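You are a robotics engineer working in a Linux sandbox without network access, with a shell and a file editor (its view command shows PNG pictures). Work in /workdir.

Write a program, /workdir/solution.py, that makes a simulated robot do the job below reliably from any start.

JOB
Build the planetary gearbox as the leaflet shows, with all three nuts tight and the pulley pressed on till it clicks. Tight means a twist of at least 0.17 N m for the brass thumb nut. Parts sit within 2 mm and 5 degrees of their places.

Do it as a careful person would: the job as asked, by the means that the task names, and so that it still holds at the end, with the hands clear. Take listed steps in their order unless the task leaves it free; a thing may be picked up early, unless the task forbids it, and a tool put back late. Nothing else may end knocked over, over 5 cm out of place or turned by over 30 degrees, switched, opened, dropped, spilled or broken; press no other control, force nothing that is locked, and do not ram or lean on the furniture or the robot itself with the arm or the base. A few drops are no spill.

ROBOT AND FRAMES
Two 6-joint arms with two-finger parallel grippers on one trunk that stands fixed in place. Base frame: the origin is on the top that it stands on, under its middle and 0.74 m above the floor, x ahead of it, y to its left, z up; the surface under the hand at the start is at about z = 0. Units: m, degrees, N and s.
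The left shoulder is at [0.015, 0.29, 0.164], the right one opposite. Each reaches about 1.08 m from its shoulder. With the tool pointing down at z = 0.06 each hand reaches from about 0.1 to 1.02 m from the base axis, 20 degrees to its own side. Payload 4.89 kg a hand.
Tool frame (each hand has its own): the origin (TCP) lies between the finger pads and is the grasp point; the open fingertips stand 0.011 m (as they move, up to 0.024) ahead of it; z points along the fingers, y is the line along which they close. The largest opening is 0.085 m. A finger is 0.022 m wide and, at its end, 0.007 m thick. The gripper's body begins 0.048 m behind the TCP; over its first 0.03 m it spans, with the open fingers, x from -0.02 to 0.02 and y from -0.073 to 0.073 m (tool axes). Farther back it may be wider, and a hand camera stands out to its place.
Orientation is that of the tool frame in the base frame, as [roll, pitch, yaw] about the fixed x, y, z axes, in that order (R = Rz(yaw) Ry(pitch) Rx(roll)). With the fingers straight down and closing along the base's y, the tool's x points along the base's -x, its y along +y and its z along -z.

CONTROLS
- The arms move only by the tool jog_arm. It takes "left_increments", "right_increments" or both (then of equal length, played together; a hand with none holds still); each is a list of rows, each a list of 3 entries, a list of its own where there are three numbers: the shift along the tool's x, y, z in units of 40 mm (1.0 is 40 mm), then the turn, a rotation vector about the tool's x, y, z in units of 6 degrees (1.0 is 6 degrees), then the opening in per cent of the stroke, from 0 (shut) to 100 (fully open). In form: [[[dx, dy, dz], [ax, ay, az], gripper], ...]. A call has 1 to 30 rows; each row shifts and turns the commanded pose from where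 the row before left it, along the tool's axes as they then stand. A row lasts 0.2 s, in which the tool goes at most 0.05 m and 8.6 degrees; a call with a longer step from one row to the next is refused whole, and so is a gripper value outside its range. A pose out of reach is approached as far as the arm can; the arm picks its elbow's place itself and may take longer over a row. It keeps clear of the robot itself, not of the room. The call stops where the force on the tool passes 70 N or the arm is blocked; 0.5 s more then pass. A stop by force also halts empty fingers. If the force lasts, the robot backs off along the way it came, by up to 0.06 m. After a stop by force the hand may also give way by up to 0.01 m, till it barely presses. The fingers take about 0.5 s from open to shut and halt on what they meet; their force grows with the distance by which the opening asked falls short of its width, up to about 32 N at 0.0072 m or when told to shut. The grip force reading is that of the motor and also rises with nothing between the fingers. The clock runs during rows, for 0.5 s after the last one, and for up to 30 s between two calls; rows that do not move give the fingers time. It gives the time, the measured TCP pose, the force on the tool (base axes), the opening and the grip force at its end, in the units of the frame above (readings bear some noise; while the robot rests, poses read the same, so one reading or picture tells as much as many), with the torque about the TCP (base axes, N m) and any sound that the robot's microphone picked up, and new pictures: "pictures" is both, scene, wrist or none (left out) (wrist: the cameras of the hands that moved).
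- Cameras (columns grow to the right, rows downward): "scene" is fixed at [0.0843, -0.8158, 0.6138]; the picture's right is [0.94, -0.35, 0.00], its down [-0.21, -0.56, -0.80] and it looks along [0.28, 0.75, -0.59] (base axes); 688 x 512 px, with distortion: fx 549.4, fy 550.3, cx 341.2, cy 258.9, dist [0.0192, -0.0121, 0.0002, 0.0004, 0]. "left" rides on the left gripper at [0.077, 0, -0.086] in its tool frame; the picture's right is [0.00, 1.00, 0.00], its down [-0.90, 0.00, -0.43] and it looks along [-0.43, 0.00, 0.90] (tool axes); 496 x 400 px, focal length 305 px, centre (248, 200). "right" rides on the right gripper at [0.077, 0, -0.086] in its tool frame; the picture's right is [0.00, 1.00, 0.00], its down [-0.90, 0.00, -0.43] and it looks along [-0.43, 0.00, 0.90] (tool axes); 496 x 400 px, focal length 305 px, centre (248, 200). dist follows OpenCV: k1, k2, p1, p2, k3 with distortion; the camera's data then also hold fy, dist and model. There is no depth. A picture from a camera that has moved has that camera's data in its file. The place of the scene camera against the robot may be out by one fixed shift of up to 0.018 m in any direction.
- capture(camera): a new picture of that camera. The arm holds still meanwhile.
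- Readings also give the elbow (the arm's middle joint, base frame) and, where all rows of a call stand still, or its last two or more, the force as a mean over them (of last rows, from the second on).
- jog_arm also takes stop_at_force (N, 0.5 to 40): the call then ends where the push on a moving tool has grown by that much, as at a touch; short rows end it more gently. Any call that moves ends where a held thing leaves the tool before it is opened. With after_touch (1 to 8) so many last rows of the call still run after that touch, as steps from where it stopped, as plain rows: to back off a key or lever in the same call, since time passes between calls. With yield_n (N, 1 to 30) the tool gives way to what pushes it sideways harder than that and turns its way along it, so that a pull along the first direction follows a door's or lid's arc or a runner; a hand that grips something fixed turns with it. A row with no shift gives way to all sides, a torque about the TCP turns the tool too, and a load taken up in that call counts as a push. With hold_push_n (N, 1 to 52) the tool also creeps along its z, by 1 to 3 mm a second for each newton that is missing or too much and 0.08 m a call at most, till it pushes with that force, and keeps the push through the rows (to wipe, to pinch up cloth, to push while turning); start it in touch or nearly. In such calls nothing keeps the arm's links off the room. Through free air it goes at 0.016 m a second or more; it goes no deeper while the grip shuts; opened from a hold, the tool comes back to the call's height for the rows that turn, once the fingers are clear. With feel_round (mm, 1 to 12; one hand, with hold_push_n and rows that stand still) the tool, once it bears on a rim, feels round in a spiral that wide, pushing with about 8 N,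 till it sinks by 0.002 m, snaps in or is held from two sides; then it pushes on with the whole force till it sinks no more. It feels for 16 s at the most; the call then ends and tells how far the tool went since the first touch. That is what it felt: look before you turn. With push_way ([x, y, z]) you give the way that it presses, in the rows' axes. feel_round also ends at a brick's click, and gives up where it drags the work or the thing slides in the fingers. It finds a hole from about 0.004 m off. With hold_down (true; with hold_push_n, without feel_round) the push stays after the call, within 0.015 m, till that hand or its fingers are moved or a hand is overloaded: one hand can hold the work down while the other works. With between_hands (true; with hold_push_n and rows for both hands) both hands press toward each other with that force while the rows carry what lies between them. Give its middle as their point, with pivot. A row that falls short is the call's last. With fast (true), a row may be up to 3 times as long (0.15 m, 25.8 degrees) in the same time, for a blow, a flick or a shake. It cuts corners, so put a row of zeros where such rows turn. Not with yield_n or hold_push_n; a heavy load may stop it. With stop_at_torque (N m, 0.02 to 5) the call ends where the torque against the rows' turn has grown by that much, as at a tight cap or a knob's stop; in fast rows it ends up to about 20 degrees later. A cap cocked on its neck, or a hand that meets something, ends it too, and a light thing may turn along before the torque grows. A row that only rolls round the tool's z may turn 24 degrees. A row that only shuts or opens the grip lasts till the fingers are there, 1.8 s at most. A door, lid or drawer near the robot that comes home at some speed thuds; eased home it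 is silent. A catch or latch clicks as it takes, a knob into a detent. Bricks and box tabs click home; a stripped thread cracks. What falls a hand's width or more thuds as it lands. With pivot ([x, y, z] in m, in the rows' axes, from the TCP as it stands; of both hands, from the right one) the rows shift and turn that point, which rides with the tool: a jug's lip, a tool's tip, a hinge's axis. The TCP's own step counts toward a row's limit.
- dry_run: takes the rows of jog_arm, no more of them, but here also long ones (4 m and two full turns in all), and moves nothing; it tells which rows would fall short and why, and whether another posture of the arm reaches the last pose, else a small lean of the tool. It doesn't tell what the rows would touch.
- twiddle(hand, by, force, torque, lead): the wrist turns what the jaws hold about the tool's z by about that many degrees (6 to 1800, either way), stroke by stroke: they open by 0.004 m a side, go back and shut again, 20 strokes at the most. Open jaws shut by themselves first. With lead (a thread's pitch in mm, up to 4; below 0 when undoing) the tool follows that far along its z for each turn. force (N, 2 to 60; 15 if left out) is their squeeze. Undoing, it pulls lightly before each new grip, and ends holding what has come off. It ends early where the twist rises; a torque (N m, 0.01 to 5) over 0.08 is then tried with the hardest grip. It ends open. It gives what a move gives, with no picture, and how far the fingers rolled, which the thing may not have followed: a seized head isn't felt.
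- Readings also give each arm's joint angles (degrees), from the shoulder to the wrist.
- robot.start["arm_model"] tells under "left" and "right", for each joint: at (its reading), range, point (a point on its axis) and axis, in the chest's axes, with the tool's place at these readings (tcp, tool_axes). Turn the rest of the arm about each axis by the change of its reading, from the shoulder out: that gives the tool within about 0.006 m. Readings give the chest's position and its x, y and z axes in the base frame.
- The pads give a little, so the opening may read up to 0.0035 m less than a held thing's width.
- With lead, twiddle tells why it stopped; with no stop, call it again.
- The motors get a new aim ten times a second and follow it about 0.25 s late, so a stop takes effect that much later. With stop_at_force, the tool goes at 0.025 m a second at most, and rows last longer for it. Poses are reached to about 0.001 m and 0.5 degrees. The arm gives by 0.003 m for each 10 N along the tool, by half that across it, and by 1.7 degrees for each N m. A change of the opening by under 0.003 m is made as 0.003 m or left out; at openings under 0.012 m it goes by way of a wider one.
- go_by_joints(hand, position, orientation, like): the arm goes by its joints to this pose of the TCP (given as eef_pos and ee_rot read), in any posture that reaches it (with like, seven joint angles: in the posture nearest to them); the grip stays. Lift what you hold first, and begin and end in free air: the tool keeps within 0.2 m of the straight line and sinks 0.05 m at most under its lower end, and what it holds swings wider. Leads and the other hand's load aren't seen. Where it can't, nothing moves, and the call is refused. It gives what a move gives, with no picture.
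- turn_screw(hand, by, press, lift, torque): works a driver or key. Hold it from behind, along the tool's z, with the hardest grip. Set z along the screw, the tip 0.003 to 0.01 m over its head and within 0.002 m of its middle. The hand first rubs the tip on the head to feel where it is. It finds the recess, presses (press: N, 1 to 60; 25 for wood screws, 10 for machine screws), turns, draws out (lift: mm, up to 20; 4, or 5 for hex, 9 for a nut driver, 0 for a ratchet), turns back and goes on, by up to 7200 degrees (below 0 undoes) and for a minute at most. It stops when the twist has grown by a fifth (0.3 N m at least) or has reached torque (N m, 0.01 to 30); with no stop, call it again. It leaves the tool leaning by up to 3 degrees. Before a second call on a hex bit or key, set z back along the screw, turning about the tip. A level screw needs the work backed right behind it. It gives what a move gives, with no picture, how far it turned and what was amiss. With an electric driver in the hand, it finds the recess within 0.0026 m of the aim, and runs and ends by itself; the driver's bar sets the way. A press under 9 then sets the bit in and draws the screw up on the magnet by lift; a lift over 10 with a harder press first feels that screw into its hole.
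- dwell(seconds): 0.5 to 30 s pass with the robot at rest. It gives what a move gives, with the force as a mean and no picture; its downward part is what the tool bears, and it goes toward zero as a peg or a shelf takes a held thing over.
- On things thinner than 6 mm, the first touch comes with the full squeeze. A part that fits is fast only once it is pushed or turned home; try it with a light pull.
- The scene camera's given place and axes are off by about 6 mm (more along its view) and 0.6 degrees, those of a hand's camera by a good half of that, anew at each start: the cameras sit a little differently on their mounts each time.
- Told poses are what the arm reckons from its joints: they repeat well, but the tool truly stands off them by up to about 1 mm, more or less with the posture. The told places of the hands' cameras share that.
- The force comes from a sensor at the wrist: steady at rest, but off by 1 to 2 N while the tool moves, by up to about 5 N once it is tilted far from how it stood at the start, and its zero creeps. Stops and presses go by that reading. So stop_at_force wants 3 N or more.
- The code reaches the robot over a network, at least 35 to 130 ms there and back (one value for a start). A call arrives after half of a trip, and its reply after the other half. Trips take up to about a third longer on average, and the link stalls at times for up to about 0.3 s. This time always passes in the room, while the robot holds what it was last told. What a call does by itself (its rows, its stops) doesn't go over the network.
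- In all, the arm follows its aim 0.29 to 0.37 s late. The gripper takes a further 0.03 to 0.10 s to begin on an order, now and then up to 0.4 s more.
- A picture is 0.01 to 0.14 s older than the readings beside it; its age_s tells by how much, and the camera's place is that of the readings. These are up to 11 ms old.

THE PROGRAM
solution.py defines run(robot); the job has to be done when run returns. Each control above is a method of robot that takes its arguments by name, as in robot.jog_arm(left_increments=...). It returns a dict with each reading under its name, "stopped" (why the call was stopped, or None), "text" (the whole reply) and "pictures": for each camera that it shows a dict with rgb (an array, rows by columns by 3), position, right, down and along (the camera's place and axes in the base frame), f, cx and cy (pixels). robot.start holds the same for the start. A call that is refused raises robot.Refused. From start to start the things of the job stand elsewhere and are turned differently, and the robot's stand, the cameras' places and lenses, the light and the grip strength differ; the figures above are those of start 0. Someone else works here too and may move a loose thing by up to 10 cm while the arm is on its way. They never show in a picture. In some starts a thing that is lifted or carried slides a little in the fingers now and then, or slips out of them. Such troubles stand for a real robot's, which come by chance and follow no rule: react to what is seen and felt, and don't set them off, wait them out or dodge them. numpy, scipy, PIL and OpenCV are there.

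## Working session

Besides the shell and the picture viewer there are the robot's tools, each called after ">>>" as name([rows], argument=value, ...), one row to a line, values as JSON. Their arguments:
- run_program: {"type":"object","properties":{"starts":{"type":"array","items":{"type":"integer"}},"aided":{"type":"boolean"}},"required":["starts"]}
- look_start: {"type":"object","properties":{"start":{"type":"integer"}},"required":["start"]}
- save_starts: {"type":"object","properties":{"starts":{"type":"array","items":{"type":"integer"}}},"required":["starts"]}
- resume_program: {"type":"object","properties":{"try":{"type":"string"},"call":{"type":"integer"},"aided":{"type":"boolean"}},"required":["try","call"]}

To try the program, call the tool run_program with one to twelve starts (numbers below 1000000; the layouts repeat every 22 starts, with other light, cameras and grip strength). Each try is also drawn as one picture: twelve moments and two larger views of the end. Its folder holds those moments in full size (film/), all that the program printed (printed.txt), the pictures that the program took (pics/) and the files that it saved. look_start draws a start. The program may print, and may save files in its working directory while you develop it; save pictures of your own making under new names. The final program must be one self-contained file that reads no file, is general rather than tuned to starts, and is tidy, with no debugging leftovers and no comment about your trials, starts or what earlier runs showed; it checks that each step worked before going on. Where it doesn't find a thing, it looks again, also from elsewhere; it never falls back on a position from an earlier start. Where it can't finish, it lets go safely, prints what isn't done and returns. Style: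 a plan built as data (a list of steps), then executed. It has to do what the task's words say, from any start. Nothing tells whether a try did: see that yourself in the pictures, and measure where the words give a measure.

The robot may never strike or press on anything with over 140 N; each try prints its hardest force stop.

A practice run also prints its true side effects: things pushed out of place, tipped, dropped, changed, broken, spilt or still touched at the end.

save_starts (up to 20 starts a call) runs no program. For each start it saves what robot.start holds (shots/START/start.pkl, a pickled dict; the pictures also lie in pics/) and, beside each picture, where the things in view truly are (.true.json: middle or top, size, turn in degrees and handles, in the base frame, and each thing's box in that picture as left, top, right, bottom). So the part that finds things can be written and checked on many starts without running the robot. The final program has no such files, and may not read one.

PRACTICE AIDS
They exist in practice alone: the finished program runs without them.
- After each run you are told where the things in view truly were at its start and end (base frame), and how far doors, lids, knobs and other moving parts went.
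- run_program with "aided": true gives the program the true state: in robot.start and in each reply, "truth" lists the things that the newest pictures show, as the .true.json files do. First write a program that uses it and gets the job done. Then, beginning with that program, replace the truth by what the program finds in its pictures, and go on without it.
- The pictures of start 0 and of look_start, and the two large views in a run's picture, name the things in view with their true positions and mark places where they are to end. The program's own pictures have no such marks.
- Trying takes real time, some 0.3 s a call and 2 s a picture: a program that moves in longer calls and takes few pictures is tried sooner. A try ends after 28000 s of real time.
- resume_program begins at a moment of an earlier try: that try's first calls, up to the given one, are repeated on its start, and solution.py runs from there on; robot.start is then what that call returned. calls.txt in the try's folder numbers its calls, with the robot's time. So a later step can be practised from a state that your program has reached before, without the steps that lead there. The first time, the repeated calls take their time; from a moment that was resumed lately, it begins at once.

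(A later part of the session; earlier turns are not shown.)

```bash
cd /workdir && cat src/p1_shapes.py src/p2_vision.py
```

```text
import itertools
from contextlib import contextmanager
from dataclasses import dataclass, replace
from functools import cache, cached_property

import cv2
import numpy as np
from scipy.spatial import cKDTree
from scipy.spatial.transform import Rotation

# ---------------------------------------------------------------- frames (mm and degrees)

X, Y, Z = np.eye(3)
inv = np.linalg.inv
norm = np.linalg.norm


def frame(x=0.0, y=0.0, z=0.0, yaw=0.0, pitch=0.0, roll=0.0):
    pose = np.eye(4)
    pose[:3, :3] = Rotation.from_euler("xyz", [roll, pitch, yaw], degrees=True).as_matrix()
    pose[:3, 3] = x, y, z
    return pose


def nudged(pose, shift=(0, 0, 0), turn=(0, 0, 0)):
    """The pose shifted, and turned about its own origin, along the outer axes."""
    out = pose.copy()
    out[:3, :3] = Rotation.from_rotvec(np.radians(turn)).as_matrix() @ pose[:3, :3]
    out[:3, 3] += shift
    return out


def turn_of(matrix):
    return Rotation.from_matrix(matrix[:3, :3]).as_rotvec(degrees=True)


def apply(pose, points):
    return np.asarray(points, float) @ pose[:3, :3].T + pose[:3, 3]


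def wrap(angle, period=360.0):
    return (angle + period / 2) % period - period / 2


def unit(angle):
    return np.stack([np.cos(np.radians(angle)), np.sin(np.radians(angle))], -1)


def heading(vector):
    return np.degrees(np.arctan2(vector[1], vector[0]))


def yaw_of(pose):
    return heading(pose[:2, 0])


def lean_of(pose):
    return np.degrees(np.arccos(np.clip(pose[2, 2], -1, 1)))


# ---------------------------------------------------------------- shapes of the parts

def disc(radius, centre=(0, 0)):
    return np.asarray(centre) + radius * unit(np.arange(0, 360, 5.0))


def hull(*outlines):
    return cv2.convexHull(np.vstack(outlines).astype(np.float32))[:, 0].astype(float)


def box(x0, x1, y0, y1):
    return np.array([(x0, y0), (x1, y0), (x1, y1), (x0, y1)], float)


def toothed(count, *corners, start=0.0):
    """A gear's outline; corners are (radius, half width) of a tooth from root to tip."""
    flank = [(r, -np.degrees(w / r)) for r, w in corners]
    tooth = flank + [(r, -a) for r, a in reversed(flank)]
    return np.array([r * unit(start + 360 / count * k + a) for k in range(count) for r, a in tooth])


def along(outline, spacing):
    """Evenly spread points of a closed outline, with their tangents."""
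    steps = np.roll(outline, -1, 0) - outline
    lengths = norm(steps, axis=1)
    ends = np.cumsum(lengths)
    count = max(20, int(ends[-1] / spacing))
    run = (np.arange(count) + 0.5) * ends[-1] / count
    k = np.searchsorted(ends, run)
    tangents = steps[k] / lengths[k, None]
    return outline[k] + tangents * (run - ends[k] + lengths[k])[:, None], tangents


def lifted(points, z):
    return np.column_stack([points, np.full(len(points), z)])


@dataclass
class Prism:
    """An outline drawn out from low to high: added ('body'), taken away ('hole') or painted on ('mark')."""
    role: str
    outline: np.ndarray
    low: float
    high: float
    face: str = "steel"
    side: str = None
    bevel: float = 0.0


class Shape:
    """A solid made of prisms. period is the turn about z after which it looks the same (0: round);
    falls are the rolls at which it can lie when it has fallen over."""

    def __init__(self, prisms, period=0, spacing=1.5, falls=()):
        self.prisms, self.period, self.falls = prisms, period, falls
        self.radius = max(norm(p.outline, axis=1).max() for p in prisms)
        self.height = max(p.high for p in prisms)
        self.levels = np.unique([z for p in prisms for z in (p.low, p.high)])
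        self.grid = max(0.2, self.radius / 320)
        self.half = int(self.radius / self.grid) + 3
        self.slabs = np.zeros((len(self.levels) + 1, 2 * self.half, 2 * self.half), np.uint8)
        for p in prisms:
            corners = np.round((p.outline / self.grid + self.half) * 16).astype(np.int32)
            for k in np.flatnonzero((self.levels > p.low) & (self.levels <= p.high)):
                cv2.fillPoly(self.slabs[k], [corners], int(p.role == "body"), shift=4)
        self.creases = self._creases(spacing)
        self.skin = self._skin(2 * spacing)

    def holds(self, points):
        cells = np.clip(np.round(points[..., :2] / self.grid).astype(int) + self.half, 0, 2 * self.half - 1)
        return self.slabs[np.searchsorted(self.levels, points[..., 2]), cells[..., 1], cells[..., 0]] > 0

    def _creases(self, spacing):
        found = []
        for p in self.prisms:
            points, tangents = along(p.outline, spacing)
            tangents = lifted(tangents, 0)
            outward = np.cross(tangents, Z)
            for z in {p.low, p.high}:
                rim = lifted(points, z)
                filled = sum(self.holds(rim + 2 * self.grid * a * outward + 0.2 * b * Z).astype(int)
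                             for a in (-1, 1) for b in (-1, 1))
                keep = (filled % 2 == 1) | (p.role == "mark")
                found.append(np.c_[rim, tangents, rim - p.bevel * outward][keep])
        return np.vstack(found)

    def _skin(self, spacing):
        """Points spread over the surface."""
        marks = np.arange(-self.radius, self.radius, 1.5 * spacing)
        plane = np.array(list(itertools.product(marks, marks)))
        faces = [lifted(plane[self.holds(lifted(plane, z - 0.1)) != self.holds(lifted(plane, z + 0.1))], z)
                 for z in self.levels]
        walls = [lifted(along(p.outline, spacing)[0], z) for p in self.prisms if p.role != "mark"
                 for z in np.linspace(p.low, p.high, int((p.high - p.low) / spacing / 2) + 2)]
        return np.vstack(faces + walls)

    def resting(self, roll, yaw=0.0):
        """The pose in which it lies on the table at this roll, with its middle over the origin."""
        pose = frame(yaw=yaw, roll=roll)
        return nudged(pose, [*-self.height / 2 * pose[:2, 2], -apply(pose, self.skin)[:, 2].min()])

    def edges(self, eye):
        """Rows of (point, tangent, point as it shows): creases, and round bodies' flanks as seen from eye."""
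        found = [self.creases]
        for p in self.prisms:
            centre = p.outline.mean(0)
            radii = norm(p.outline - centre, axis=1)
            away = norm(eye[:2] - centre)
            if p.role == "body" and np.ptp(radii) < 1e-6 and len(radii) > 4 and away > 1.5 * radii[0]:
                levels = np.arange(p.low + 1.5, p.high - 1, 1.5)
                for sign in (-1, 1):
                    angle = heading(eye[:2] - centre) + sign * np.degrees(np.arccos(radii[0] / away))
                    line = np.c_[np.tile(centre + (radii[0] + 0.3) * unit(angle), (len(levels), 1)), levels]
                    found.append(np.c_[line, np.tile(Z, (len(levels), 1)), line - np.r_[0.3 * unit(angle), 0]])
        return np.vstack(found)


STUD_CIRCLE, PIN_CIRCLE = 54.0, 27.0
STUD_ANGLES, PIN_ANGLES = (90, 210, 330), (30, 150, 270)
STUDS = [STUD_CIRCLE * unit(a) for a in STUD_ANGLES]
PIN_HOLES = [PIN_CIRCLE * unit(a) for a in PIN_ANGLES]
FLANGE = hull(disc(51), *[disc(8.5, c) for c in STUDS])
RING_TEETH, PLANET_TEETH, SUN_TEETH = 42, 15, 12
LEAFLET_SLOPE = 63.0


def bearing(outer, inner, height, seal, paint):
    return Shape([Prism("body", disc(outer), 0, height, "steel", "mirror"),
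                  *[Prism("mark", disc(r), z, z, face) for z in (0, height)
                    for r, face in zip(seal, (paint, "steel"))],
                  Prism("hole", disc(inner), 0, height, "mirror")], falls=(90,))


SHAPES = {
    "housing": Shape([Prism("body", FLANGE, 0, 29.3, "dark", "mirror"),
                      Prism("hole", disc(42.2), 13.6, 29.3, "dark"),
                      Prism("hole", disc(21.4), 7.5, 13.6, "dark"),
                      Prism("hole", disc(15), 0, 7.5, "mirror"),
                      *[Prism("body", disc(2.8, c), 29.3, 69, "steel", "mirror", 0.4) for c in STUDS]], 120, 3),
    "large bearing": bearing(21, 10, 12, (18, 13), "dark"),
    "carrier": Shape([Prism("body", disc(10), 0, 20, "steel", "mirror"),
                      Prism("body", hull(*[disc(9.4, c) for c in PIN_HOLES]), 20, 29, "steel", "mirror"),
                      *[Prism("hole", disc(4.2, c), 23, 29, "mirror") for c in PIN_HOLES],
                      Prism("body", disc(5), 29, 42, "steel", bevel=0.2)], 120, falls=(-57, -143)),
    "pin": Shape([Prism("body", disc(4), 0, 30, "steel", "mirror", 0.3)], falls=(90,)),
    "ring gear": Shape([Prism("body", FLANGE, 0, 14, "steel", "mirror"),
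                        Prism("hole", toothed(RING_TEETH, (40.8, 2.6), (42.6, 1.8), (44.1, 1.0), start=90),
                              0, 14, "open"),
                        *[Prism("hole", disc(3.1, c), 0, 14, "mirror") for c in STUDS]], 120, 2.5),
    "planet gear": Shape([Prism("body", toothed(PLANET_TEETH, (12.7, 1.5), (16.3, 0.6)), 0, 12, "brass"),
                          Prism("body", disc(9), 12, 22, "brass"),
                          Prism("hole", disc(4.1), 0, 22, "brass")], 24, 1.2, (90, 180)),
    "sun gear": Shape([Prism("body", toothed(SUN_TEETH, (10, 1.6), (13.4, 0.5)), 0, 12, "dark", "mirror"),
                       Prism("body", disc(6), 12, 46, "steel", "mirror"),
                       Prism("body", disc(5), 46, 59, "steel", "mirror", 0.2)], 30, 1.2, (100,)),
    "cover": Shape([Prism("body", FLANGE, 0, 18, "blue"),
                    *[Prism("hole", disc(3.25, c), 0, 18, "blue") for c in STUDS],
                    Prism("body", disc(21), 18, 28, "blue"),
                    Prism("hole", disc(16.2), 22, 28, "blue"),
                    Prism("hole", disc(8), 0, 22, "mirror")], 120, 2.5),
    "thumb nut": Shape([Prism("body", disc(6.5), 0, 5, "brass"),
                        Prism("body", disc(10.9), 5, 14, "brass", bevel=0.4),
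                        Prism("hole", disc(3.05), 0, 14, "brass")], falls=(48, 90, 180)),
    "small bearing": bearing(16, 6, 10, (13.5, 8.7), "red"),
    "pulley": Shape([Prism("body", disc(17), 0, 1, "mirror"),
                     Prism("body", disc(15.2), 1, 15, "steel", "mirror"),
                     Prism("body", disc(17), 15, 16),
                     Prism("hole", disc(5.05), 0, 16, "mirror")], falls=(90,)),
    "shaft rest": Shape([Prism("body", box(-85, 85, -22, 22), 0, 22)], 180, 3),
    "leaflet": Shape([Prism("body", box(0, 297, -210, 210), -1, 0)], 360, 5),
    "leaflet foot": Shape([Prism("body", box(3, 193, -210, 210), 0, 1)], 360, 8),
    "stand": Shape([Prism("body", disc(50), 0, 25), Prism("body", disc(41), 25, 78),
                    Prism("body", box(-125, 79, -31, 31), 78, 103), Prism("body", disc(20, (-8, 0)), 103, 190),
                    Prism("body", disc(35, (-35, 0)), 190, 380)], 360, 3),
}


@dataclass(eq=False)
class Thing:
    """A thing at its pose; detail is in pixels to the millimetre of the picture in which it was found."""
    kind: str
    pose: np.ndarray
    score: float = 0.0
    detail: float = 0.0

    @property
    def shape(self):
        return SHAPES[self.kind]

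    @property
    def middle(self):
        return apply(self.pose, [0, 0, self.shape.height / 2])

    @property
    def skin(self):
        return apply(self.pose, self.shape.skin)

    def at(self, pose):
        return replace(self, pose=pose)

    def covers(self, point):
        """Whether the point lies over the thing, or so near its middle that nothing else can stand there."""
        inside = cv2.pointPolygonTest(np.float32(hull(self.skin[:, :2])), point[:2].tolist(), True)
        return inside > -2 or norm((point - self.middle)[:2]) < 12


def finger_reach(gap):
    """How far the fingertips stand ahead of the TCP at this opening."""
    return np.sqrt(56.6 ** 2 - (gap / 2 - 5.4) ** 2) - 31.9


def finger_blocks(gap):
    """Boxes (x0, x1, y0, y1, z0, z1) in the tool frame that enclose pad, finger and linkage on either side."""
    tip, face = finger_reach(gap), gap / 2
    half = [(11, face, face + 6.5, tip - 38, tip),
            (8, face + 6.5, face + 13, tip - 40, tip - 6),
            (15, face - 1, face + 22, tip - 55, tip - 37),
            (19, min(face, 6), face + 31, tip - 75, tip - 46),
            (19, 6, 58 + face * 0.36, -92, tip - 46 - max(0, 24 - face))]
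    return [(-x, x, *sorted((s * y0, s * y1)), z0, z1) for s in (-1, 1) for x, y0, y1, z0, z1 in half]


# ---------------------------------------------------------------- measuring in pictures

RAY = np.r_[0.7, 1.1, 1.6, np.arange(2.2, 30, 1.0), np.arange(30, 110, 2.0)]
ON_TABLE = (8, 8, 0, 0, 0, 8)

# How much a pixel speaks for a surface if it looks like: mat, light, dark, brass, blue, red.
SURFACES = {"open": (0, 0, 0, 0, 0, 0),
            "steel": (-1, 1, 0.1, -1, -1, -0.3),
            "mirror": (-0.05, 0.45, 0.5, -0.2, -0.2, -0.2),
            "dark": (-0.7, 0.25, 1, -1, -1, -1),
            "brass": (-1, 0, 0.3, 1, -1, 0),
            "blue": (-1, -0.7, 0.3, -1, 1, -1),
            "red": (-1, -0.2, -0.3, -0.3, -1, 1.5)}
LABELS = {name: k + 1 for k, name in enumerate(SURFACES)}


def ramp(values, low, high):
    return np.clip((values - low) / (high - low), 0, 1)


def grown(mask, pixels):
    return cv2.distanceTransform((mask == 0).astype(np.uint8), cv2.DIST_L2, 5) <= pixels + 0.5


class View:
    """A hand camera's picture, with the pose of the tool and the camera's mount on it."""

    def __init__(self, picture, tool, mount, gap):
        self.picture, self.rgb, self.tool, self.mount, self.gap = picture, picture["rgb"], tool, mount, gap
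        self.focal, self.centre = picture["f"], np.array([picture["cx"], picture["cy"]]) - 0.5
        self.tones = cv2.GaussianBlur(np.sqrt(self.rgb.astype(np.float32) * 255), (0, 0), 0.6)
        dx, dy = (cv2.Sobel(self.tones, -1, *d) / 8 for d in ((1, 0), (0, 1)))
        self.tensor = np.dstack([(dx * dx).sum(2), (dx * dy).sum(2), (dy * dy).sum(2)])
        self.grain = np.sqrt(np.median(self.tensor[..., 0] + self.tensor[..., 2]))
        fingers = np.zeros(self.rgb.shape[:2], np.uint8)
        for x0, x1, y0, y1, z0, z1 in finger_blocks(gap):
            corners = list(itertools.product((x0, x1), (y0, y1), (max(z0, -70), z1)))
            cv2.fillConvexPoly(fingers, hull(self.project(corners, inv(mount))).astype(np.int32), 1)
        self.clear = np.pad(~grown(fingers, 3)[4:-4, 4:-4], 4)

    @property
    def camera(self):
        return self.tool @ self.mount

    def project(self, points, seen=None):
        """Pixels of points; seen takes them to the camera's frame (from the base frame if left out)."""
        local = apply(inv(self.camera) if seen is None else seen, points)
        return self.centre + self.focal * local[..., :2] / np.maximum(local[..., 2:], 1.0)

    def ground(self, pixels, z=0.0):
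        """Where the rays through pixels meet the level z."""
        camera = self.camera
        rays = lifted((np.atleast_2d(pixels) - self.centre) / self.focal, 1) @ camera[:3, :3].T
        return camera[:3, 3] + rays * (z - camera[2, 3]) / np.minimum(rays[:, 2:], -0.02)

    def detail(self, point):
< truncated lines 339-373 >
...looks @ np.float32(list(SURFACES.values())).T, 2, 0) * self.clear

    def paint(self, thing, corner=(0, 0), size=None, scale=1.0):
        """The thing's surfaces as labels, in a window of the picture."""
        canvas = np.zeros(self.clear.shape if size is None else size[::-1], np.uint8)
        seen = inv(self.camera) @ thing.pose
        from_above = inv(seen)[2, 3] > thing.shape.height / 2
        prisms = thing.shape.prisms
        if not from_above:
            prisms = [p for p in prisms[::-1] if p.role == "body"] + [p for p in prisms if p.role != "body" and p.low == 0]
        for p in prisms:
            far, near = (((self.project(lifted(p.outline, z), seen) - corner + 0.5) * scale - 0.5) * 16
                         for z in ((p.low, p.high) if from_above else (p.high, p.low)))
            if p.role == "body":
                cv2.fillConvexPoly(canvas, hull(far, near).astype(np.int32), LABELS[p.side or p.face], shift=4)
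            if p.high > 0 or not from_above:
                cv2.fillPoly(canvas, [near.astype(np.int32)], LABELS[p.face], shift=4)
        return canvas

    def edges(self, thing, others=()):
        """The thing's edge points that are in sight, with their pixels and the normals there."""
        seen = inv(self.camera) @ thing.pose
        eye = inv(seen)[:3, 3]
        rows = thing.shape.edges(eye)
        rows = rows[self.sample(self.clear, self.project(rows[:, 6:], seen))]
        for solid in [thing, *others]:
            toward = eye - rows[:, :3]
            rays = rows[:, None, :3] + RAY[:, None] * (toward / norm(toward, axis=1)[:, None])[:, None]
            rows = rows[~solid.shape.holds(apply(inv(solid.pose) @ thing.pose, rays)).any(1)]
        pixels = self.project(rows[:, 6:], seen)
        run = self.project(rows[:, 6:] + 0.1 * rows[:, 3:6], seen) - pixels
        normals = run[:, ::-1] * [1, -1] / np.maximum(norm(run, axis=1), 1e-9)[:, None]
        return apply(thing.pose, rows[:, 6:]), pixels, normals

    def support(self, pixels, normals):
        """How well each pixel lies on an edge with that normal, from 0 to 1."""
        grid = pixels.reshape(-1, len(normals), 2).astype(np.float32)
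        xx, xy, yy = np.moveaxis(cv2.remap(self.tensor, grid, None, cv2.INTER_LINEAR), 2, 0)
        nx, ny = normals.T
        across = np.maximum(xx * nx * nx + 2 * xy * nx * ny + yy * ny * ny, 0)
        strength = np.maximum(np.sqrt(across) - np.sqrt(np.maximum(xx + yy - across, 0)), 0)
        return strength / (strength + 3 + 2 * self.grain)

    def nearest_edges(self, pixels, normals, reach):
        """The edge found along each normal within reach pixels, with a weight."""
        steps = np.arange(-reach - 1, reach + 1.01, 0.25)
        lines = pixels[:, None] + steps[:, None] * normals[:, None]
        tangents = normals[:, None, ::-1] * [1, -1]
        profile = sum(cv2.remap(self.tones, (lines + k * tangents).astype(np.float32), None, cv2.INTER_CUBIC)
                      for k in (-1, 0, 1)) / 3
        slope, steps = norm(profile[:, 6:] - profile[:, :-6], axis=2) / 1.5, steps[4:-4]
        left, mid, right = slope[:, :-2], slope[:, 1:-1], slope[:, 2:]
        peaks = mid * ((mid >= left) & (mid > right))
        best = np.arange(len(pixels)), (np.sqrt(peaks) * np.exp(-(steps / reach) ** 2)).argmax(1)
        bend = np.minimum(left[best] - 2 * mid[best] + right[best], -1e-6)
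        offset = steps[best[1]] + np.clip(0.125 * (left[best] - right[best]) / bend, -0.25, 0.25)
        return pixels + offset[:, None] * normals, peaks[best] ** 2 / (peaks[best] ** 2 + (4 + 3 * self.grain) ** 2)


def edge_score(thing, view, others=()):
    _, pixels, normals = view.edges(thing, others)
    return view.support(pixels, normals).mean() if len(pixels) >= 12 else 0.0


def spread(reaches, axes=(X, Y), step=0.5):
    """A grid of shifts along the axes."""
    marks = [np.arange(-reach, reach + step / 2, step) for reach in reaches]
    return np.array(list(itertools.product(*marks))) @ np.array(axes)


def search(thing, view, shifts, turns=(0,), others=()):
    """The thing at the best of the poses that these shifts and turns about its own axis give."""
    best = 0.0, thing
    for turn in turns:
        turned = thing.at(thing.pose @ frame(yaw=turn))
        points, _, normals = view.edges(turned, others)
        if len(points) >= 12:
            scores = view.support(view.project(points + shifts[:, None]), normals).mean(1)
            if scores.max() > best[0]:
                best = scores.max(), thing.at(nudged(turned.pose, shifts[scores.argmax()]))
    return best[1]


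def fit(group, views, freedom=ON_TABLE, others=(), reaches=(3, 2, 1.5, 1.5), mount_freedom=(0,) * 6):
    """Lays the edges of a rigid group of things on those in the views, and gives the group so moved. Freedom is
    the expected error, as three shifts and three turns. With mount_freedom the views' mount is corrected as well."""
    sigma = np.array([*freedom, *mount_freedom], float)
    free = np.flatnonzero(sigma)
    mount, pivot, change = views[0].mount, frame(*group[0].middle), np.zeros(12)

    def motion(x):
        return nudged(pivot, x[:3], x[3:6]) @ inv(pivot)

    def misfit(x, matches):
        seen_from, moved = mount @ nudged(np.eye(4), x[6:9], x[9:]), motion(x) @ inv(motion(change))
        return np.concatenate([((view.project(points, inv(view.tool @ seen_from) @ moved) - found) * normals).sum(1)
                               for view, points, normals, found, _ in matches])

    for reach in reaches:
        placed, matches = [thing.at(motion(change) @ thing.pose) for thing in group], []
        for view, thing in itertools.product(views, placed):
            points, pixels, normals = view.edges(thing, [*others, *(t for t in placed if t is not thing)])
            if len(points) >= 12:
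                matches.append((view, points, normals, *view.nearest_edges(pixels, normals, reach)))
        if not matches:
            break
        trust = np.concatenate([m[-1] for m in matches])
        base = misfit(change, matches)
        slopes = np.array([(misfit(change + 0.01 * np.eye(12)[k], matches) - base) / 0.01 for k in free]).T
        step = np.zeros(len(free))
        for _ in range(5):
            weighted = slopes.T * trust / (1 + ((base + slopes @ step) / (0.3 * reach)) ** 2)
            step = -np.linalg.solve(weighted @ slopes + np.diag(sigma[free] ** -2.0),
                                    weighted @ base + change[free] / sigma[free] ** 2)
        change[free] += step
        if any(mount_freedom):
            for view in views:
                view.mount = mount @ nudged(np.eye(4), change[6:9], change[9:])
    return [thing.at(motion(change) @ thing.pose) for thing in group]


# ---------------------------------------------------------------- finding things in pictures

WORK_AREA = (-60, 650, -560, 560)


@cache
def attitudes(kind):
    """The poses, by roll, in which a thing of this kind may lie."""
    shape = SHAPES[kind]
    upright = np.arange(0, shape.period, 8) if shape.period > 100 else [0]
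    return {roll: [shape.resting(roll, yaw) for yaw in (np.arange(0, 360, 15) if roll % 180 else upright)]
            for roll in (0, *shape.falls)}


def best_match(view, gains, centre, extent, kind, poses):
    """Slides the kind's picture in these poses over the pixels within extent of centre; gives the best gain and
    the thing that has it."""
    shape, centre = SHAPES[kind], np.round(centre).astype(int)
    size = np.hypot(shape.radius, shape.height / 2)
    radius = 1.3 * size * view.detail(view.ground(centre, shape.height / 2)[0])
    shrink = max(1, int(radius / 18))
    half = int(radius / shrink) + 2
    slack = (extent // shrink + half // 2 + 1).astype(int)
    corner = centre - (half + slack) * shrink
    window = np.float32([[1, 0, -corner[0]], [0, 1, -corner[1]]]), tuple((2 * (half + slack) * shrink).tolist())
    maps, best = {}, (-np.inf, None)
    for pose in poses:
        level = apply(pose, [0, 0, shape.height / 2])[2]
        anchor = view.ground(centre, level)[0] * [1, 1, 0]
        labels = view.paint(Thing(kind, nudged(pose, anchor)), centre - half * shrink, (2 * half, 2 * half), 1 / shrink)
        total = np.zeros(2 * slack[::-1] + 1, np.float32)
        for label in np.unique(labels[labels > 0]):
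            if label not in maps:
                maps[label] = cv2.resize(cv2.warpAffine(gains[label - 1], *window), None, fx=1 / shrink, fy=1 / shrink,
                                         interpolation=cv2.INTER_AREA)
            total += cv2.matchTemplate(maps[label], (labels == label).astype(np.float32), cv2.TM_CCORR)
        _, gain, _, peak = cv2.minMaxLoc(total)
        if gain * shrink ** 2 > best[0]:
            place = view.ground(centre + (peak - slack) * shrink, level)[0] * [1, 1, 0]
            best = gain * shrink ** 2, Thing(kind, nudged(pose, place), detail=view.detail(place))
    return best


def refined(thing, view, others=()):
    """The thing with its edges laid on the picture's, and with the score of that."""
    period = thing.shape.period
    turns = np.arange(-15, 15, 1.5 if period > 100 else 3) if period else (0,)
    thing = search(thing, view, spread((3, 3), step=0.75 if period > 100 else 0.5), turns, others)
    thing, = fit([thing], [view], others=others, reaches=(5, 3, 2, 1.5, 1.5) if period > 100 else (2, 1.5, 1.5))
    return replace(thing, score=edge_score(thing, view, others))


def relocate(thing, view, reach, others=()):
    """An upright flanged part, found again within about that reach of where it was thought to be."""
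    poses = [frame(z=thing.pose[2, 3], yaw=yaw_of(thing.pose) + turn) for turn in range(-56, 60, 8)]
    for distance in (reach, 0):
        extent = np.full(2, distance * view.detail(thing.middle))
        thing = best_match(view, view.gains, view.project(thing.middle), extent, thing.kind, poses)[1]
    return refined(thing, view, others)


def identify(view, gains, blob, kinds):
    """The thing that explains a blob best, or None."""
    pixels = np.argwhere(blob)[:, ::-1]
    centre, extent = (pixels.min(0) + pixels.max(0)) / 2, np.ptp(pixels, axis=0) / 2
    square = view.detail(view.ground(centre)[0]) ** 2
    evidence = dict(zip(SURFACES, np.maximum(gains[:, blob], 0).sum(1) / square))
    matches = []
    for kind in kinds:
        shape = SHAPES[kind]
        if 0.15 < max(evidence[p.face] for p in shape.prisms if p.role == "body") / shape.radius ** 2 \
                and blob.sum() / square < 12 * shape.radius * max(shape.radius, shape.height):
            matches += [best_match(view, gains, centre, extent, kind, poses) for poses in attitudes(kind).values()]
    top = max([gain for gain, _ in matches], default=0)
    rated = []
    for gain, thing in sorted(matches, key=lambda m: -m[0])[:5]:
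        if gain > max(0.7 * top, 3):
            thing = refined(thing, view)
            labels = view.paint(thing)
            gain = sum(gains[k - 1][labels == k].sum() for k in LABELS.values())
            rated.append((gain / top + thing.score + 0.08 * (lean_of(thing.pose) < 5), thing))
    return max(rated, key=lambda r: r[0])[1] if rated else None


def detect(view, kinds, known=()):
    """The things of these kinds that stand wholly in view, apart from the known ones."""
    free = view.clear.copy()
    for thing in known:
        free &= ~grown(view.paint(thing) > 0, 3 + 4 * view.detail(thing.pose[:3, 3]))
    x, y = view.ground(np.indices(free.shape)[::-1].reshape(2, -1).T).T[:2].reshape(2, *free.shape)
    gains = view.gains * free
    left = free & (view.looks[..., 0] < 0.6) & (WORK_AREA[0] < x) & (x < WORK_AREA[1]) & (WORK_AREA[2] < y) & (y < WORK_AREA[3])
    found = []
    for _ in range(40):
        count, blobs, stats, _ = cv2.connectedComponentsWithStats(left.astype(np.uint8))
        if count < 2 or stats[1:, 4].max() < 8:
            break
        blob = blobs == 1 + stats[1:, 4].argmax()
        thing = identify(view, gains, blob, kinds)
        covered = grown(view.paint(thing) > LABELS["open"], 2 + 3 * thing.detail) if thing else blob
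        if thing is None or thing.score < 0.3 or view.share_shown(thing) < 0.9 or not (covered & blob).any():
            covered |= blob
        else:
            found.append(thing)
        left &= ~covered
        gains *= ~covered
    return found


def is_gone(thing, view):
    """Whether the view shows bare mat where the thing should be."""
    solid = view.paint(thing) > 0
    near = grown(solid, 6 * view.detail(thing.middle))
    if not solid.any() or view.share_shown(thing) < 0.95:
        return False
    return (near & (view.looks[..., 0] < 0.7)).sum() < 0.1 * solid.sum()


def find_leaflet(views):
    """The leaflet and its foot, by the lower edge and the sides with which it stands out from the mat."""
    def rim(inset):
        return [(inset, y, 0) for y in np.linspace(-200, 200, 15)] + \
               [(x, side * (210 - inset), 0) for x in (15, 30, 50, 70, 90) for side in (-1, 1)]

    sheet = frame(470, pitch=-LEAFLET_SLOPE)
    for reaches, step, turns in (((160, 320), 8, range(-20, 21, 2)), ((12, 12), 2, np.arange(-3, 3.1, 0.5))):
        points, shifts = np.array(rim(step) + rim(40) + rim(-step)), spread(reaches, step=step)
        wanted, rated = np.repeat([-1, -1, 1], len(points) // 3), []
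        for turn in turns:
            pose = nudged(sheet, turn=turn * Z)
            places = apply(pose, points) + shifts[:, None]
            votes = np.hstack([v.sample((v.looks[..., 0] - 0.5) * v.clear, v.project(places)) * wanted for v in views])
            scores = np.minimum(votes, 4 * votes).sum(1)
            rated.append((scores.max(), nudged(pose, shifts[scores.argmax()])))
        sheet = max(rated, key=lambda r: r[0])[1]
    return Thing("leaflet", sheet), Thing("leaflet foot", sheet @ frame(pitch=LEAFLET_SLOPE))


def find_mount(part, views):
    """The camera's place on the hand, from views of a large part from all sides; None if they do not agree."""
    sightings = [relocate(part, view, 20) for view in views]
    x, y, *slip = np.linalg.lstsq(np.vstack([np.c_[np.eye(2), -view.tool[:2, :2]] for view in views]),
                                  np.concatenate([thing.middle[:2] for thing in sightings]), rcond=None)[0]
    for view in views:
        view.mount = nudged(view.mount, [*slip, 0])
    part = part.at(frame(x, y, 0, yaw_of(max(sightings, key=lambda thing: thing.score).pose)))
    for reaches in ((8, 6, 4, 3, 2), (3, 2, 1.5, 1.5)):
        part = max((part.at(part.pose @ frame(yaw=turn)) for turn in np.arange(-9, 10, 1.5)),
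                   key=lambda thing: sum(edge_score(thing, view) for view in views))
        part, = fit([part], views, reaches=reaches, mount_freedom=(5, 5, 5, 1, 1, 1))
    LOG("calibration", part.kind, fmt(part.pose), fmt(views[0].mount), np.round([edge_score(part, v) for v in views], 2))  #D
    return views[0].mount if min(edge_score(part, view) for view in views) > 0.45 else None
```

```bash
cd /workdir && sed -n 55,95p src/p2_vision.py && cat src/p3_arm.py src/p4_grips.py
```

```text
    def detail(self, point):
        """Pixels to the millimetre at that point."""
        return self.focal / max(apply(inv(self.camera), point)[2], 100.0)

    def sample(self, image, pixels):
        cells = np.clip(np.round(pixels).astype(int), 0, np.array(self.clear.shape[::-1]) - 1)
        return image[cells[..., 1], cells[..., 0]]

    def share_shown(self, thing):
        return self.sample(self.clear, self.project(thing.skin)).mean()

    @cached_property
    def looks(self):
        """For each pixel, how far it looks like mat, light, dark, brass, blue and red."""
        logs = np.log(cv2.GaussianBlur(self.rgb.astype(np.float32), (0, 0), 0.7) + 8)
        colour = np.dstack([logs[..., 0] - logs[..., 1], logs[..., 2] - logs[..., 1], logs.mean(2)])
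        greenness = -(colour[..., 0] + colour[..., 1]) - abs(colour[..., 0] - colour[..., 1]) / 2
        mat = (self.clear & (greenness > np.percentile(greenness[self.clear], 85) - 0.1)).astype(np.float32)
        for width in (15, 6):
            small = cv2.resize(np.dstack([colour * mat[..., None], mat]), None, fx=0.25, fy=0.25,
                               interpolation=cv2.INTER_AREA)
            around = cv2.GaussianBlur(small, (0, 0), width) + 0.02 * small.mean((0, 1))
            red, blue, light = np.moveaxis(colour - cv2.resize(around[..., :3] / around[..., 3:], mat.shape[::-1]), 2, 0)
            grey, warm = 4.3 * red + 3.2 * blue, 0.6 * red - 0.8 * blue
            shares = [ramp(np.minimum(warm - 0.08, -0.03 - blue), 0, 0.12), ramp(-warm, 0.12, 0.25), ramp(red, 0.28, 0.42)]
            shares[2] = shares[2] * (1 - shares[0])
            plain = np.clip(1 - sum(shares), 0, 1)
            other = plain * np.maximum(ramp(grey, 0.2, 0.6), ramp(-light, 0.8, 1.2))
            dark = ramp(-light, 0.15, 0.55)
            mat = ((plain - other > 0.9) & self.clear).astype(np.float32)
        return np.dstack([plain - other, other * (1 - dark), other * dark, *shares]).astype(np.float32)

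    @cached_property
    def gains(self):
        """For each kind of surface, how much each pixel speaks for it."""
        return np.moveaxis(self.looks @ np.float32(list(SURFACES.values())).T, 2, 0) * self.clear

    def paint(self, thing, corner=(0, 0), size=None, scale=1.0):
        """The thing's surfaces as labels, in a window of the picture."""
        canvas = np.zeros(self.clear.shape if size is None else size[::-1], np.uint8)
# ---------------------------------------------------------------- the arms

STROKE = 85.3
WRIST = 242.0
HAND_BLOCKS = [(-28, 28, -42, 42, -98, -48), (-38, 38, -38, 38, -200, -98), (-54, 102, -20, 20, -120, -80),
               (-58, 58, -58, 58, -300, -185)]


class Trouble(Exception):
    """Something went wrong that another look or another try may mend."""


class Missing(Exception):
    """The job cannot go on."""


def tool_down(x, y, z, yaw, pitch=0.0):
    return frame(x, y, z, yaw, pitch, 180)


def raised(pose, height):
    return nudged(pose, [0, 0, height])


def at_height(pose, z):
    return raised(pose, z - pose[2, 3])


def between(start, end, share):
    whole = inv(start) @ end
    return start @ nudged(np.eye(4), share * whole[:3, 3], share * turn_of(whole))


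def lowest(tool, blocks):
    """The height of the lowest corner of boxes that ride on the tool."""
    return tool[2, 3] + (np.reshape(blocks, (-1, 3, 2)) * tool[2, :3, None]).min(2).sum(1).min()


class Arm:
    """One arm with its gripper and camera."""

    def __init__(self, robot, side, readings):
        self.robot, self.side, self.readings = robot, side, readings
        self.base = np.array(robot.start["arm_model"][side]["point"][0][:2]) * 1000
        self.sign = np.sign(self.base[1])
        self.opening = min(self.gap, STROKE)
        self.clicked = False
        self.mount = frame(77, 0, -86, pitch=-25.5) @ frame(yaw=90)

    def read(self, name):
        return np.array(self.readings[f"{self.side}_{name}"], float)

    @property
    def tool(self):
        roll, pitch, yaw = self.read("ee_rot")
        return frame(*self.read("eef_pos") * 1000, yaw, pitch, roll)

    @property
    def gap(self):
        return float(self.read("grip_width")) * 1000

    def plane(self, out):
        """The heading of the arm's plane when its wrist stands at out from the base."""
        return heading(out) + self.sign * np.degrees(np.arcsin(127 / max(norm(out), 130)))

    def polar(self, pose):
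        """The pose as (the wrist's distance and bearing from the base, height, wrist turn, lean out, lean across)."""
        out = apply(pose, [0, 0, -WRIST])[:2] - self.base
        local = frame(yaw=-self.plane(out))[:3, :3] @ pose[:3, :3] @ frame(roll=180)[:3, :3]
        lean_out, lean_across, turn = Rotation.from_matrix(local).as_euler("YXZ", degrees=True)
        bearing = wrap(heading(out) + 60 * self.sign) - 60 * self.sign
        return np.array([norm(out), bearing, pose[2, 3], wrap(turn - 180), lean_out, lean_across])

    def pose_at(self, radius, bearing, z, turn, lean_out, lean_across):
        out = radius * unit(bearing)
        pose = frame(yaw=self.plane(out), pitch=lean_out) @ frame(roll=lean_across) @ tool_down(0, 0, 0, turn + 180)
        pose[:3, 3] = *(self.base + out + WRIST * pose[:2, 2]), z
        return pose

    def sweep(self, start, end, step=44.0):
        """Poses from start to end round the arm's base, without swinging out far or winding the wrist past its stop."""
        a, b = self.polar(start), self.polar(end)
        probe = [self.pose_at(*q) for q in np.linspace(a, b, 11)]
        moves = [inv(p) @ q for p, q in zip(probe, probe[1:])]
        count = int(10 * max(max(norm(m[:3, 3]) / step, norm(turn_of(m)) / 8) for m in moves)) + 1
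        poses, farthest = [self.pose_at(*q) for q in np.linspace(a, b, count + 1)[1:]], max(start[0, 3], end[0, 3], 420)
        return [nudged(pose, min(farthest - pose[0, 3], 0) * X) for pose in poses]

    def ease(self, places):
        """How far the places lie inside the part of the table where this arm can work straight down."""
        return np.minimum(322 - abs(norm(places[..., :2] - self.base, axis=-1) - 577), self.own_side(places))

    def own_side(self, places):
        """How far the places lie short of those at which the arm would come up against the stand."""
        return 0.75 * (np.clip(0.8 * (places[..., 0] - 50), 0, 190) + self.sign * places[..., 1])

    def suits(self, pose):
        """Whether this arm takes the pose with ease."""
        radius, _, _, turn, _, _ = self.polar(pose)
        return 255 < radius < 900 and abs(turn) < 150 and self.own_side(pose[:3, 3]) > 0

    def overlook(self, point, height=250.0):
        """A pose from which the camera has the point and its surroundings in view."""
        out = point[:2] - self.base
        out *= np.clip(norm(out), 270, 850) / norm(out)
        return tool_down(*self.base + out, height, self.plane(out) + 180)

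    def clearance(self, tool, gap, points, load=None):
        """How far hand, wrist and load keep from the points and from the table, with the tool at this pose."""
        across = np.r_[unit(self.plane(apply(tool, [0, 0, -WRIST])[:2] - self.base) + 90), 0] @ tool[:3, :3]
        knuckle = -WRIST * Z - 100 * np.cross(Z, across) / norm(across[:2])
        blocks = finger_blocks(gap) + HAND_BLOCKS
        blocks += [np.c_[c - 55, c + 55].ravel() for c in (knuckle, knuckle + 120 * self.sign * across)]
        if load is not None:
            blocks += [np.c_[load.skin.min(0), load.skin.max(0)].ravel()]
        low, high = np.array(blocks)[:, ::2], np.array(blocks)[:, 1::2]
        local = apply(inv(tool), points)
        local = local[((local > low.min(0) - 30) & (local < high.max(0) + 30)).all(1)][:, None]
        apart = norm(np.maximum(np.maximum(low - local, local - high), 0), axis=2).min(initial=30)
        return apart, lowest(tool, blocks)

    def room(self, tool, gap, points):
        """How far the hand keeps from the points at this pose; 0 if the pose is too low or does not suit the arm."""
        apart, above = self.clearance(tool, gap, points) if self.suits(tool) else (0, 0)
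        return apart * (above > 0.3)

    def rows(self, poses, step, turn):
        """Rows for jog_arm that lead through the poses."""
        stations = [self.tool]
        for pose in poses:
            start = stations[-1]
            whole = inv(start) @ pose
            count = int(max(norm(whole[:3, 3]) / step, norm(turn_of(whole)) / turn)) + 1
            stations += [between(start, pose, (k + 1) / count) for k in range(count)]
        moves = [inv(a) @ b for a, b in zip(stations, stations[1:])]
        return [[(m[:3, 3] / 40).tolist(), (turn_of(m) / 6).tolist(), self.opening / STROKE * 100] for m in moves]

    def call(self, control, **arguments):
        reply = getattr(self.robot, control)(**arguments)
        self.readings.update(reply)
        self.clicked |= "snap" in reply["text"] or "click" in reply["text"]
        return reply

    def jog(self, *poses, step=48.0, turn=8.4, rest=1, **options):
        """Moves through the poses and stands still for some rows; gives the robot's last reply."""
        rows = self.rows(poses, step, turn) + [[[0, 0, 0], [0, 0, 0], self.opening / STROKE * 100]] * rest
        while True:
            batch, rows = rows[:30], rows[30:]
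            extras = {name: value for name, value in options.items() if name != "pictures" or not rows}
            reply = self.call("jog_arm", **{f"{self.side}_increments": batch}, **extras)
            if reply["stopped"] or not rows:
                return reply

    def move(self, *poses, **options):
        """Moves through free air; where the tool does not get to the end, it goes back the way it came."""
        way = [self.tool, *poses]
        reply = self.jog(*poses, **options)
        if reply["stopped"]:
            raise Trouble(f"the {self.side} arm was stopped: {reply['stopped']}")
        left = [norm((self.tool - pose)[:3, 3]) + 1.5 * norm(turn_of(inv(self.tool) @ pose)) for pose in way]
        if left[-1] > 10:
            LOG("short", fmt(self.tool), fmt(way[-1]), self.read("joint angles"), said(self))  #D
            self.jog(*way[np.argmin(left)::-1], step=30)
            raise Trouble(f"the {self.side} arm fell short")
        return reply

    def settle(self, pose):
        """Takes up what the joints' play has left over of the way to the pose."""
        for _ in range(2):
            if norm((self.tool - pose)[:2, 3]) > 0.4:
                self.move(pose)

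    def reaches(self, pose):
        """Whether the arm can get to the pose from where it stands."""
        way = self.sweep(self.tool, raised(pose, 100))[::-6][::-1] + [pose]
        try:
            reply = self.robot.dry_run(**{f"{self.side}_increments": self.rows(way, 400, 90)})
        except self.robot.Refused:
            return False
        return "every row is in reach" in reply["text"]

    def grip(self, opening):
        self.opening = float(np.clip(opening, 0, STROKE))
        self.jog()

    def look(self, *poses, **options):
        """Moves through the poses, comes to rest and takes a picture."""
        reply = self.move(*poses, rest=4 if poses else 1, pictures="wrist", **options)
        return View(reply["pictures"][self.side], self.tool, self.mount, self.gap)


# ---------------------------------------------------------------- ways to hold a part

@dataclass(frozen=True)
class Neck:
    """Where the pads can hold a part: it has this width from low to high, across each of the closings."""
    width: float
    low: float
    high: float
    offset: float = 0.0
    closings: tuple = tuple(range(0, 180, 15))

    def point(self, closing, z):
        return np.r_[self.offset * unit(closing), z]


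NECKS = {
    "large bearing": [Neck(42, 0, 12)],
    "carrier": [Neck(10, 29, 42), Neck(20, 0, 20)],
    "pin": [Neck(8, 0, 30)],
    "ring gear": [Neck(23.2, 0, 14, 50.9, STUD_ANGLES)],
    "planet gear": [Neck(18, 12, 22), Neck(32, 0, 12)],
    "sun gear": [Neck(12, 12, 46)],
    "cover": [Neck(42, 18, 28)],
    "thumb nut": [Neck(22, 5, 14)],
    "small bearing": [Neck(32, 0, 10)],
    "pulley": [Neck(34, 0, 16)],
}
WEIGHTS = {"ring gear": 3.0, "cover": 3.0}
SAME_BOTH_ENDS = ("large bearing", "pin", "small bearing", "pulley")


@dataclass
class Hold:
    """A tool pose that holds a part. A relay only serves to set the part down again, in the pose 'landing'."""
    part: Thing
    tool: np.ndarray
    width: float
    cost: float
    landing: np.ndarray = None
    spare: float = 14.0
    arm: Arm = None


def ends_up(part):
    """The part, and the same part described the other way up if its two ends are alike."""
    flipped = part.at(part.pose @ frame(z=part.shape.height, roll=180))
    return [p for p in (part, flipped) if lean_of(p.pose) < 100] if part.kind in SAME_BOTH_ENDS else [part]


def on_table(shape, pose):
    """The pose moved so that the shape rests on the table with its middle over the origin."""
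    turned = nudged(pose, -apply(pose, [0, 0, shape.height / 2]))
    return raised(turned, -apply(turned, shape.skin)[:, 2].min())


def fitting_holds(part, tip):
    """Holds along the part's axis, with the fingertips this far above its foot."""
    neck = NECKS[part.kind][0]
    for end, closing, side in itertools.product(ends_up(part), neck.closings, (-90, 90)):
        if lean_of(end.pose) < 62:
            grip = tool_down(*neck.point(closing, tip + finger_reach(neck.width)), closing + side)
            yield Hold(end, end.pose @ grip, neck.width, 0.0)


def towing_holds(housing, way):
    """Holds on the stud that leads when the housing is drawn that way."""
    stud = max(apply(housing.pose, lifted(STUDS, 46)), key=lambda point: point @ way)
    for yaw, lean in itertools.product(range(0, 360, 30), range(-30, 31, 15)):
        yield Hold(housing, tool_down(*stud, yaw, lean) @ frame(z=8 - finger_reach(5.6)), 5.6, abs(lean) / 10)


def pad_place(part, neck, closing, axes, landing):
    """The tool pose with these axes that has most of the neck between the pads, and that length."""
    middle = neck.point(closing, (neck.low + neck.high) / 2)
    to_tool = axes.T @ part.pose[:3, :3]
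    line = np.arange(neck.low, neck.high, 0.5)[:, None] * Z - middle[2] * Z
    line, skin = line @ to_tool.T, (part.shape.skin - middle) @ to_tool.T
    wider = skin[(abs(skin[:, 1]) > neck.width / 2 + 0.8) & (abs(skin[:, 1]) < neck.width / 2 + 13)]
    tips = spread((20, 24), (X, Z), 1.0)

    def within(points, margin):
        return (abs(points[:, 0] - tips[:, :1]) < 11 + margin) & (points[:, 2] < tips[:, 2:] + margin)

    corners = np.array(list(itertools.product((-12, 0, 12), np.array([-4, 4]) + np.array([-0.5, 0.5]) * neck.width, (1.5,))))
    length = within(line, -0.5).sum(1) / 2 * ~within(wider, 1.2).any(1)
    length *= ~part.shape.holds(middle + (tips[:, None] + corners) @ to_tool).any(1)
    for pose in (part.pose, landing):
        up = pose[2, :3] @ to_tool.T
        length *= apply(pose, middle)[2] + tips @ up - 11 * abs(up[0]) > 1.0
    best = np.argmax(np.minimum(length, 14) - 0.05 * norm(tips, axis=1))
    tool = np.eye(4)
    tool[:3, :3], tool[:3, 3] = axes, apply(part.pose, middle) + axes @ (tips[best] - finger_reach(neck.width) * Z)
    return tool, length[best]


def relay_holds(part):
    """Holds, most of them slanted, by which the part can be set down elsewhere and more nearly upright."""
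    for end, neck in itertools.product(ends_up(part), NECKS[part.kind]):
        tilt = lean_of(end.pose)
        level = heading(np.cross(Z, end.pose[:3, 2]) @ end.pose[:3, :3])
        lying = 20 < tilt < 160
        for closing, side in itertools.product([level] if lying else neck.closings, (-1, 1)):
            across = end.pose[:3, :3] @ np.r_[unit(closing), 0]
            hinge = across if tilt > 20 else end.pose[:3, :3] @ np.r_[unit(level), 0]
            for goal in {0, *map(abs, end.shape.falls)}:
                if not -10 < tilt - goal < 110:
                    continue
                turn = Rotation.from_rotvec(np.radians(goal - tilt) * hinge).as_matrix()
                landing = on_table(end.shape, nudged(end.pose, turn=(goal - tilt) * hinge))
                for lean in range(-60, 61, 5) if lying else (-60, -45, -35, -25, 0, 25, 35, 45, 60):
                    axes = nudged(tool_down(0, 0, 0, heading(across) + 90 * side), turn=lean * across)[:3, :3]
                    lean_after = np.degrees(np.arccos(np.clip(-(turn @ axes)[2, 2], -1, 1)))
                    if lean_after > 61:
                        continue
                    tool, length = pad_place(end, neck, closing, axes, landing)
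                    tools = tool, landing @ inv(end.pose) @ tool
                    if length >= 3 and min(lowest(t, finger_blocks(neck.width + 12) + HAND_BLOCKS) for t in tools) > 0.3:
                        cost = 20 + goal / 3 + (lean ** 2 + lean_after ** 2) / 600 - min(length, 8)
                        yield Hold(end, tool, neck.width, cost, landing)


def righting_holds(part):
    """The few best holds by which a part that has fallen over can be turned more nearly upright."""
    holds = [hold for hold in relay_holds(part) if lean_of(hold.landing) < lean_of(hold.part.pose) - 20]
    return sorted(holds, key=lambda hold: hold.cost)[:4]
```

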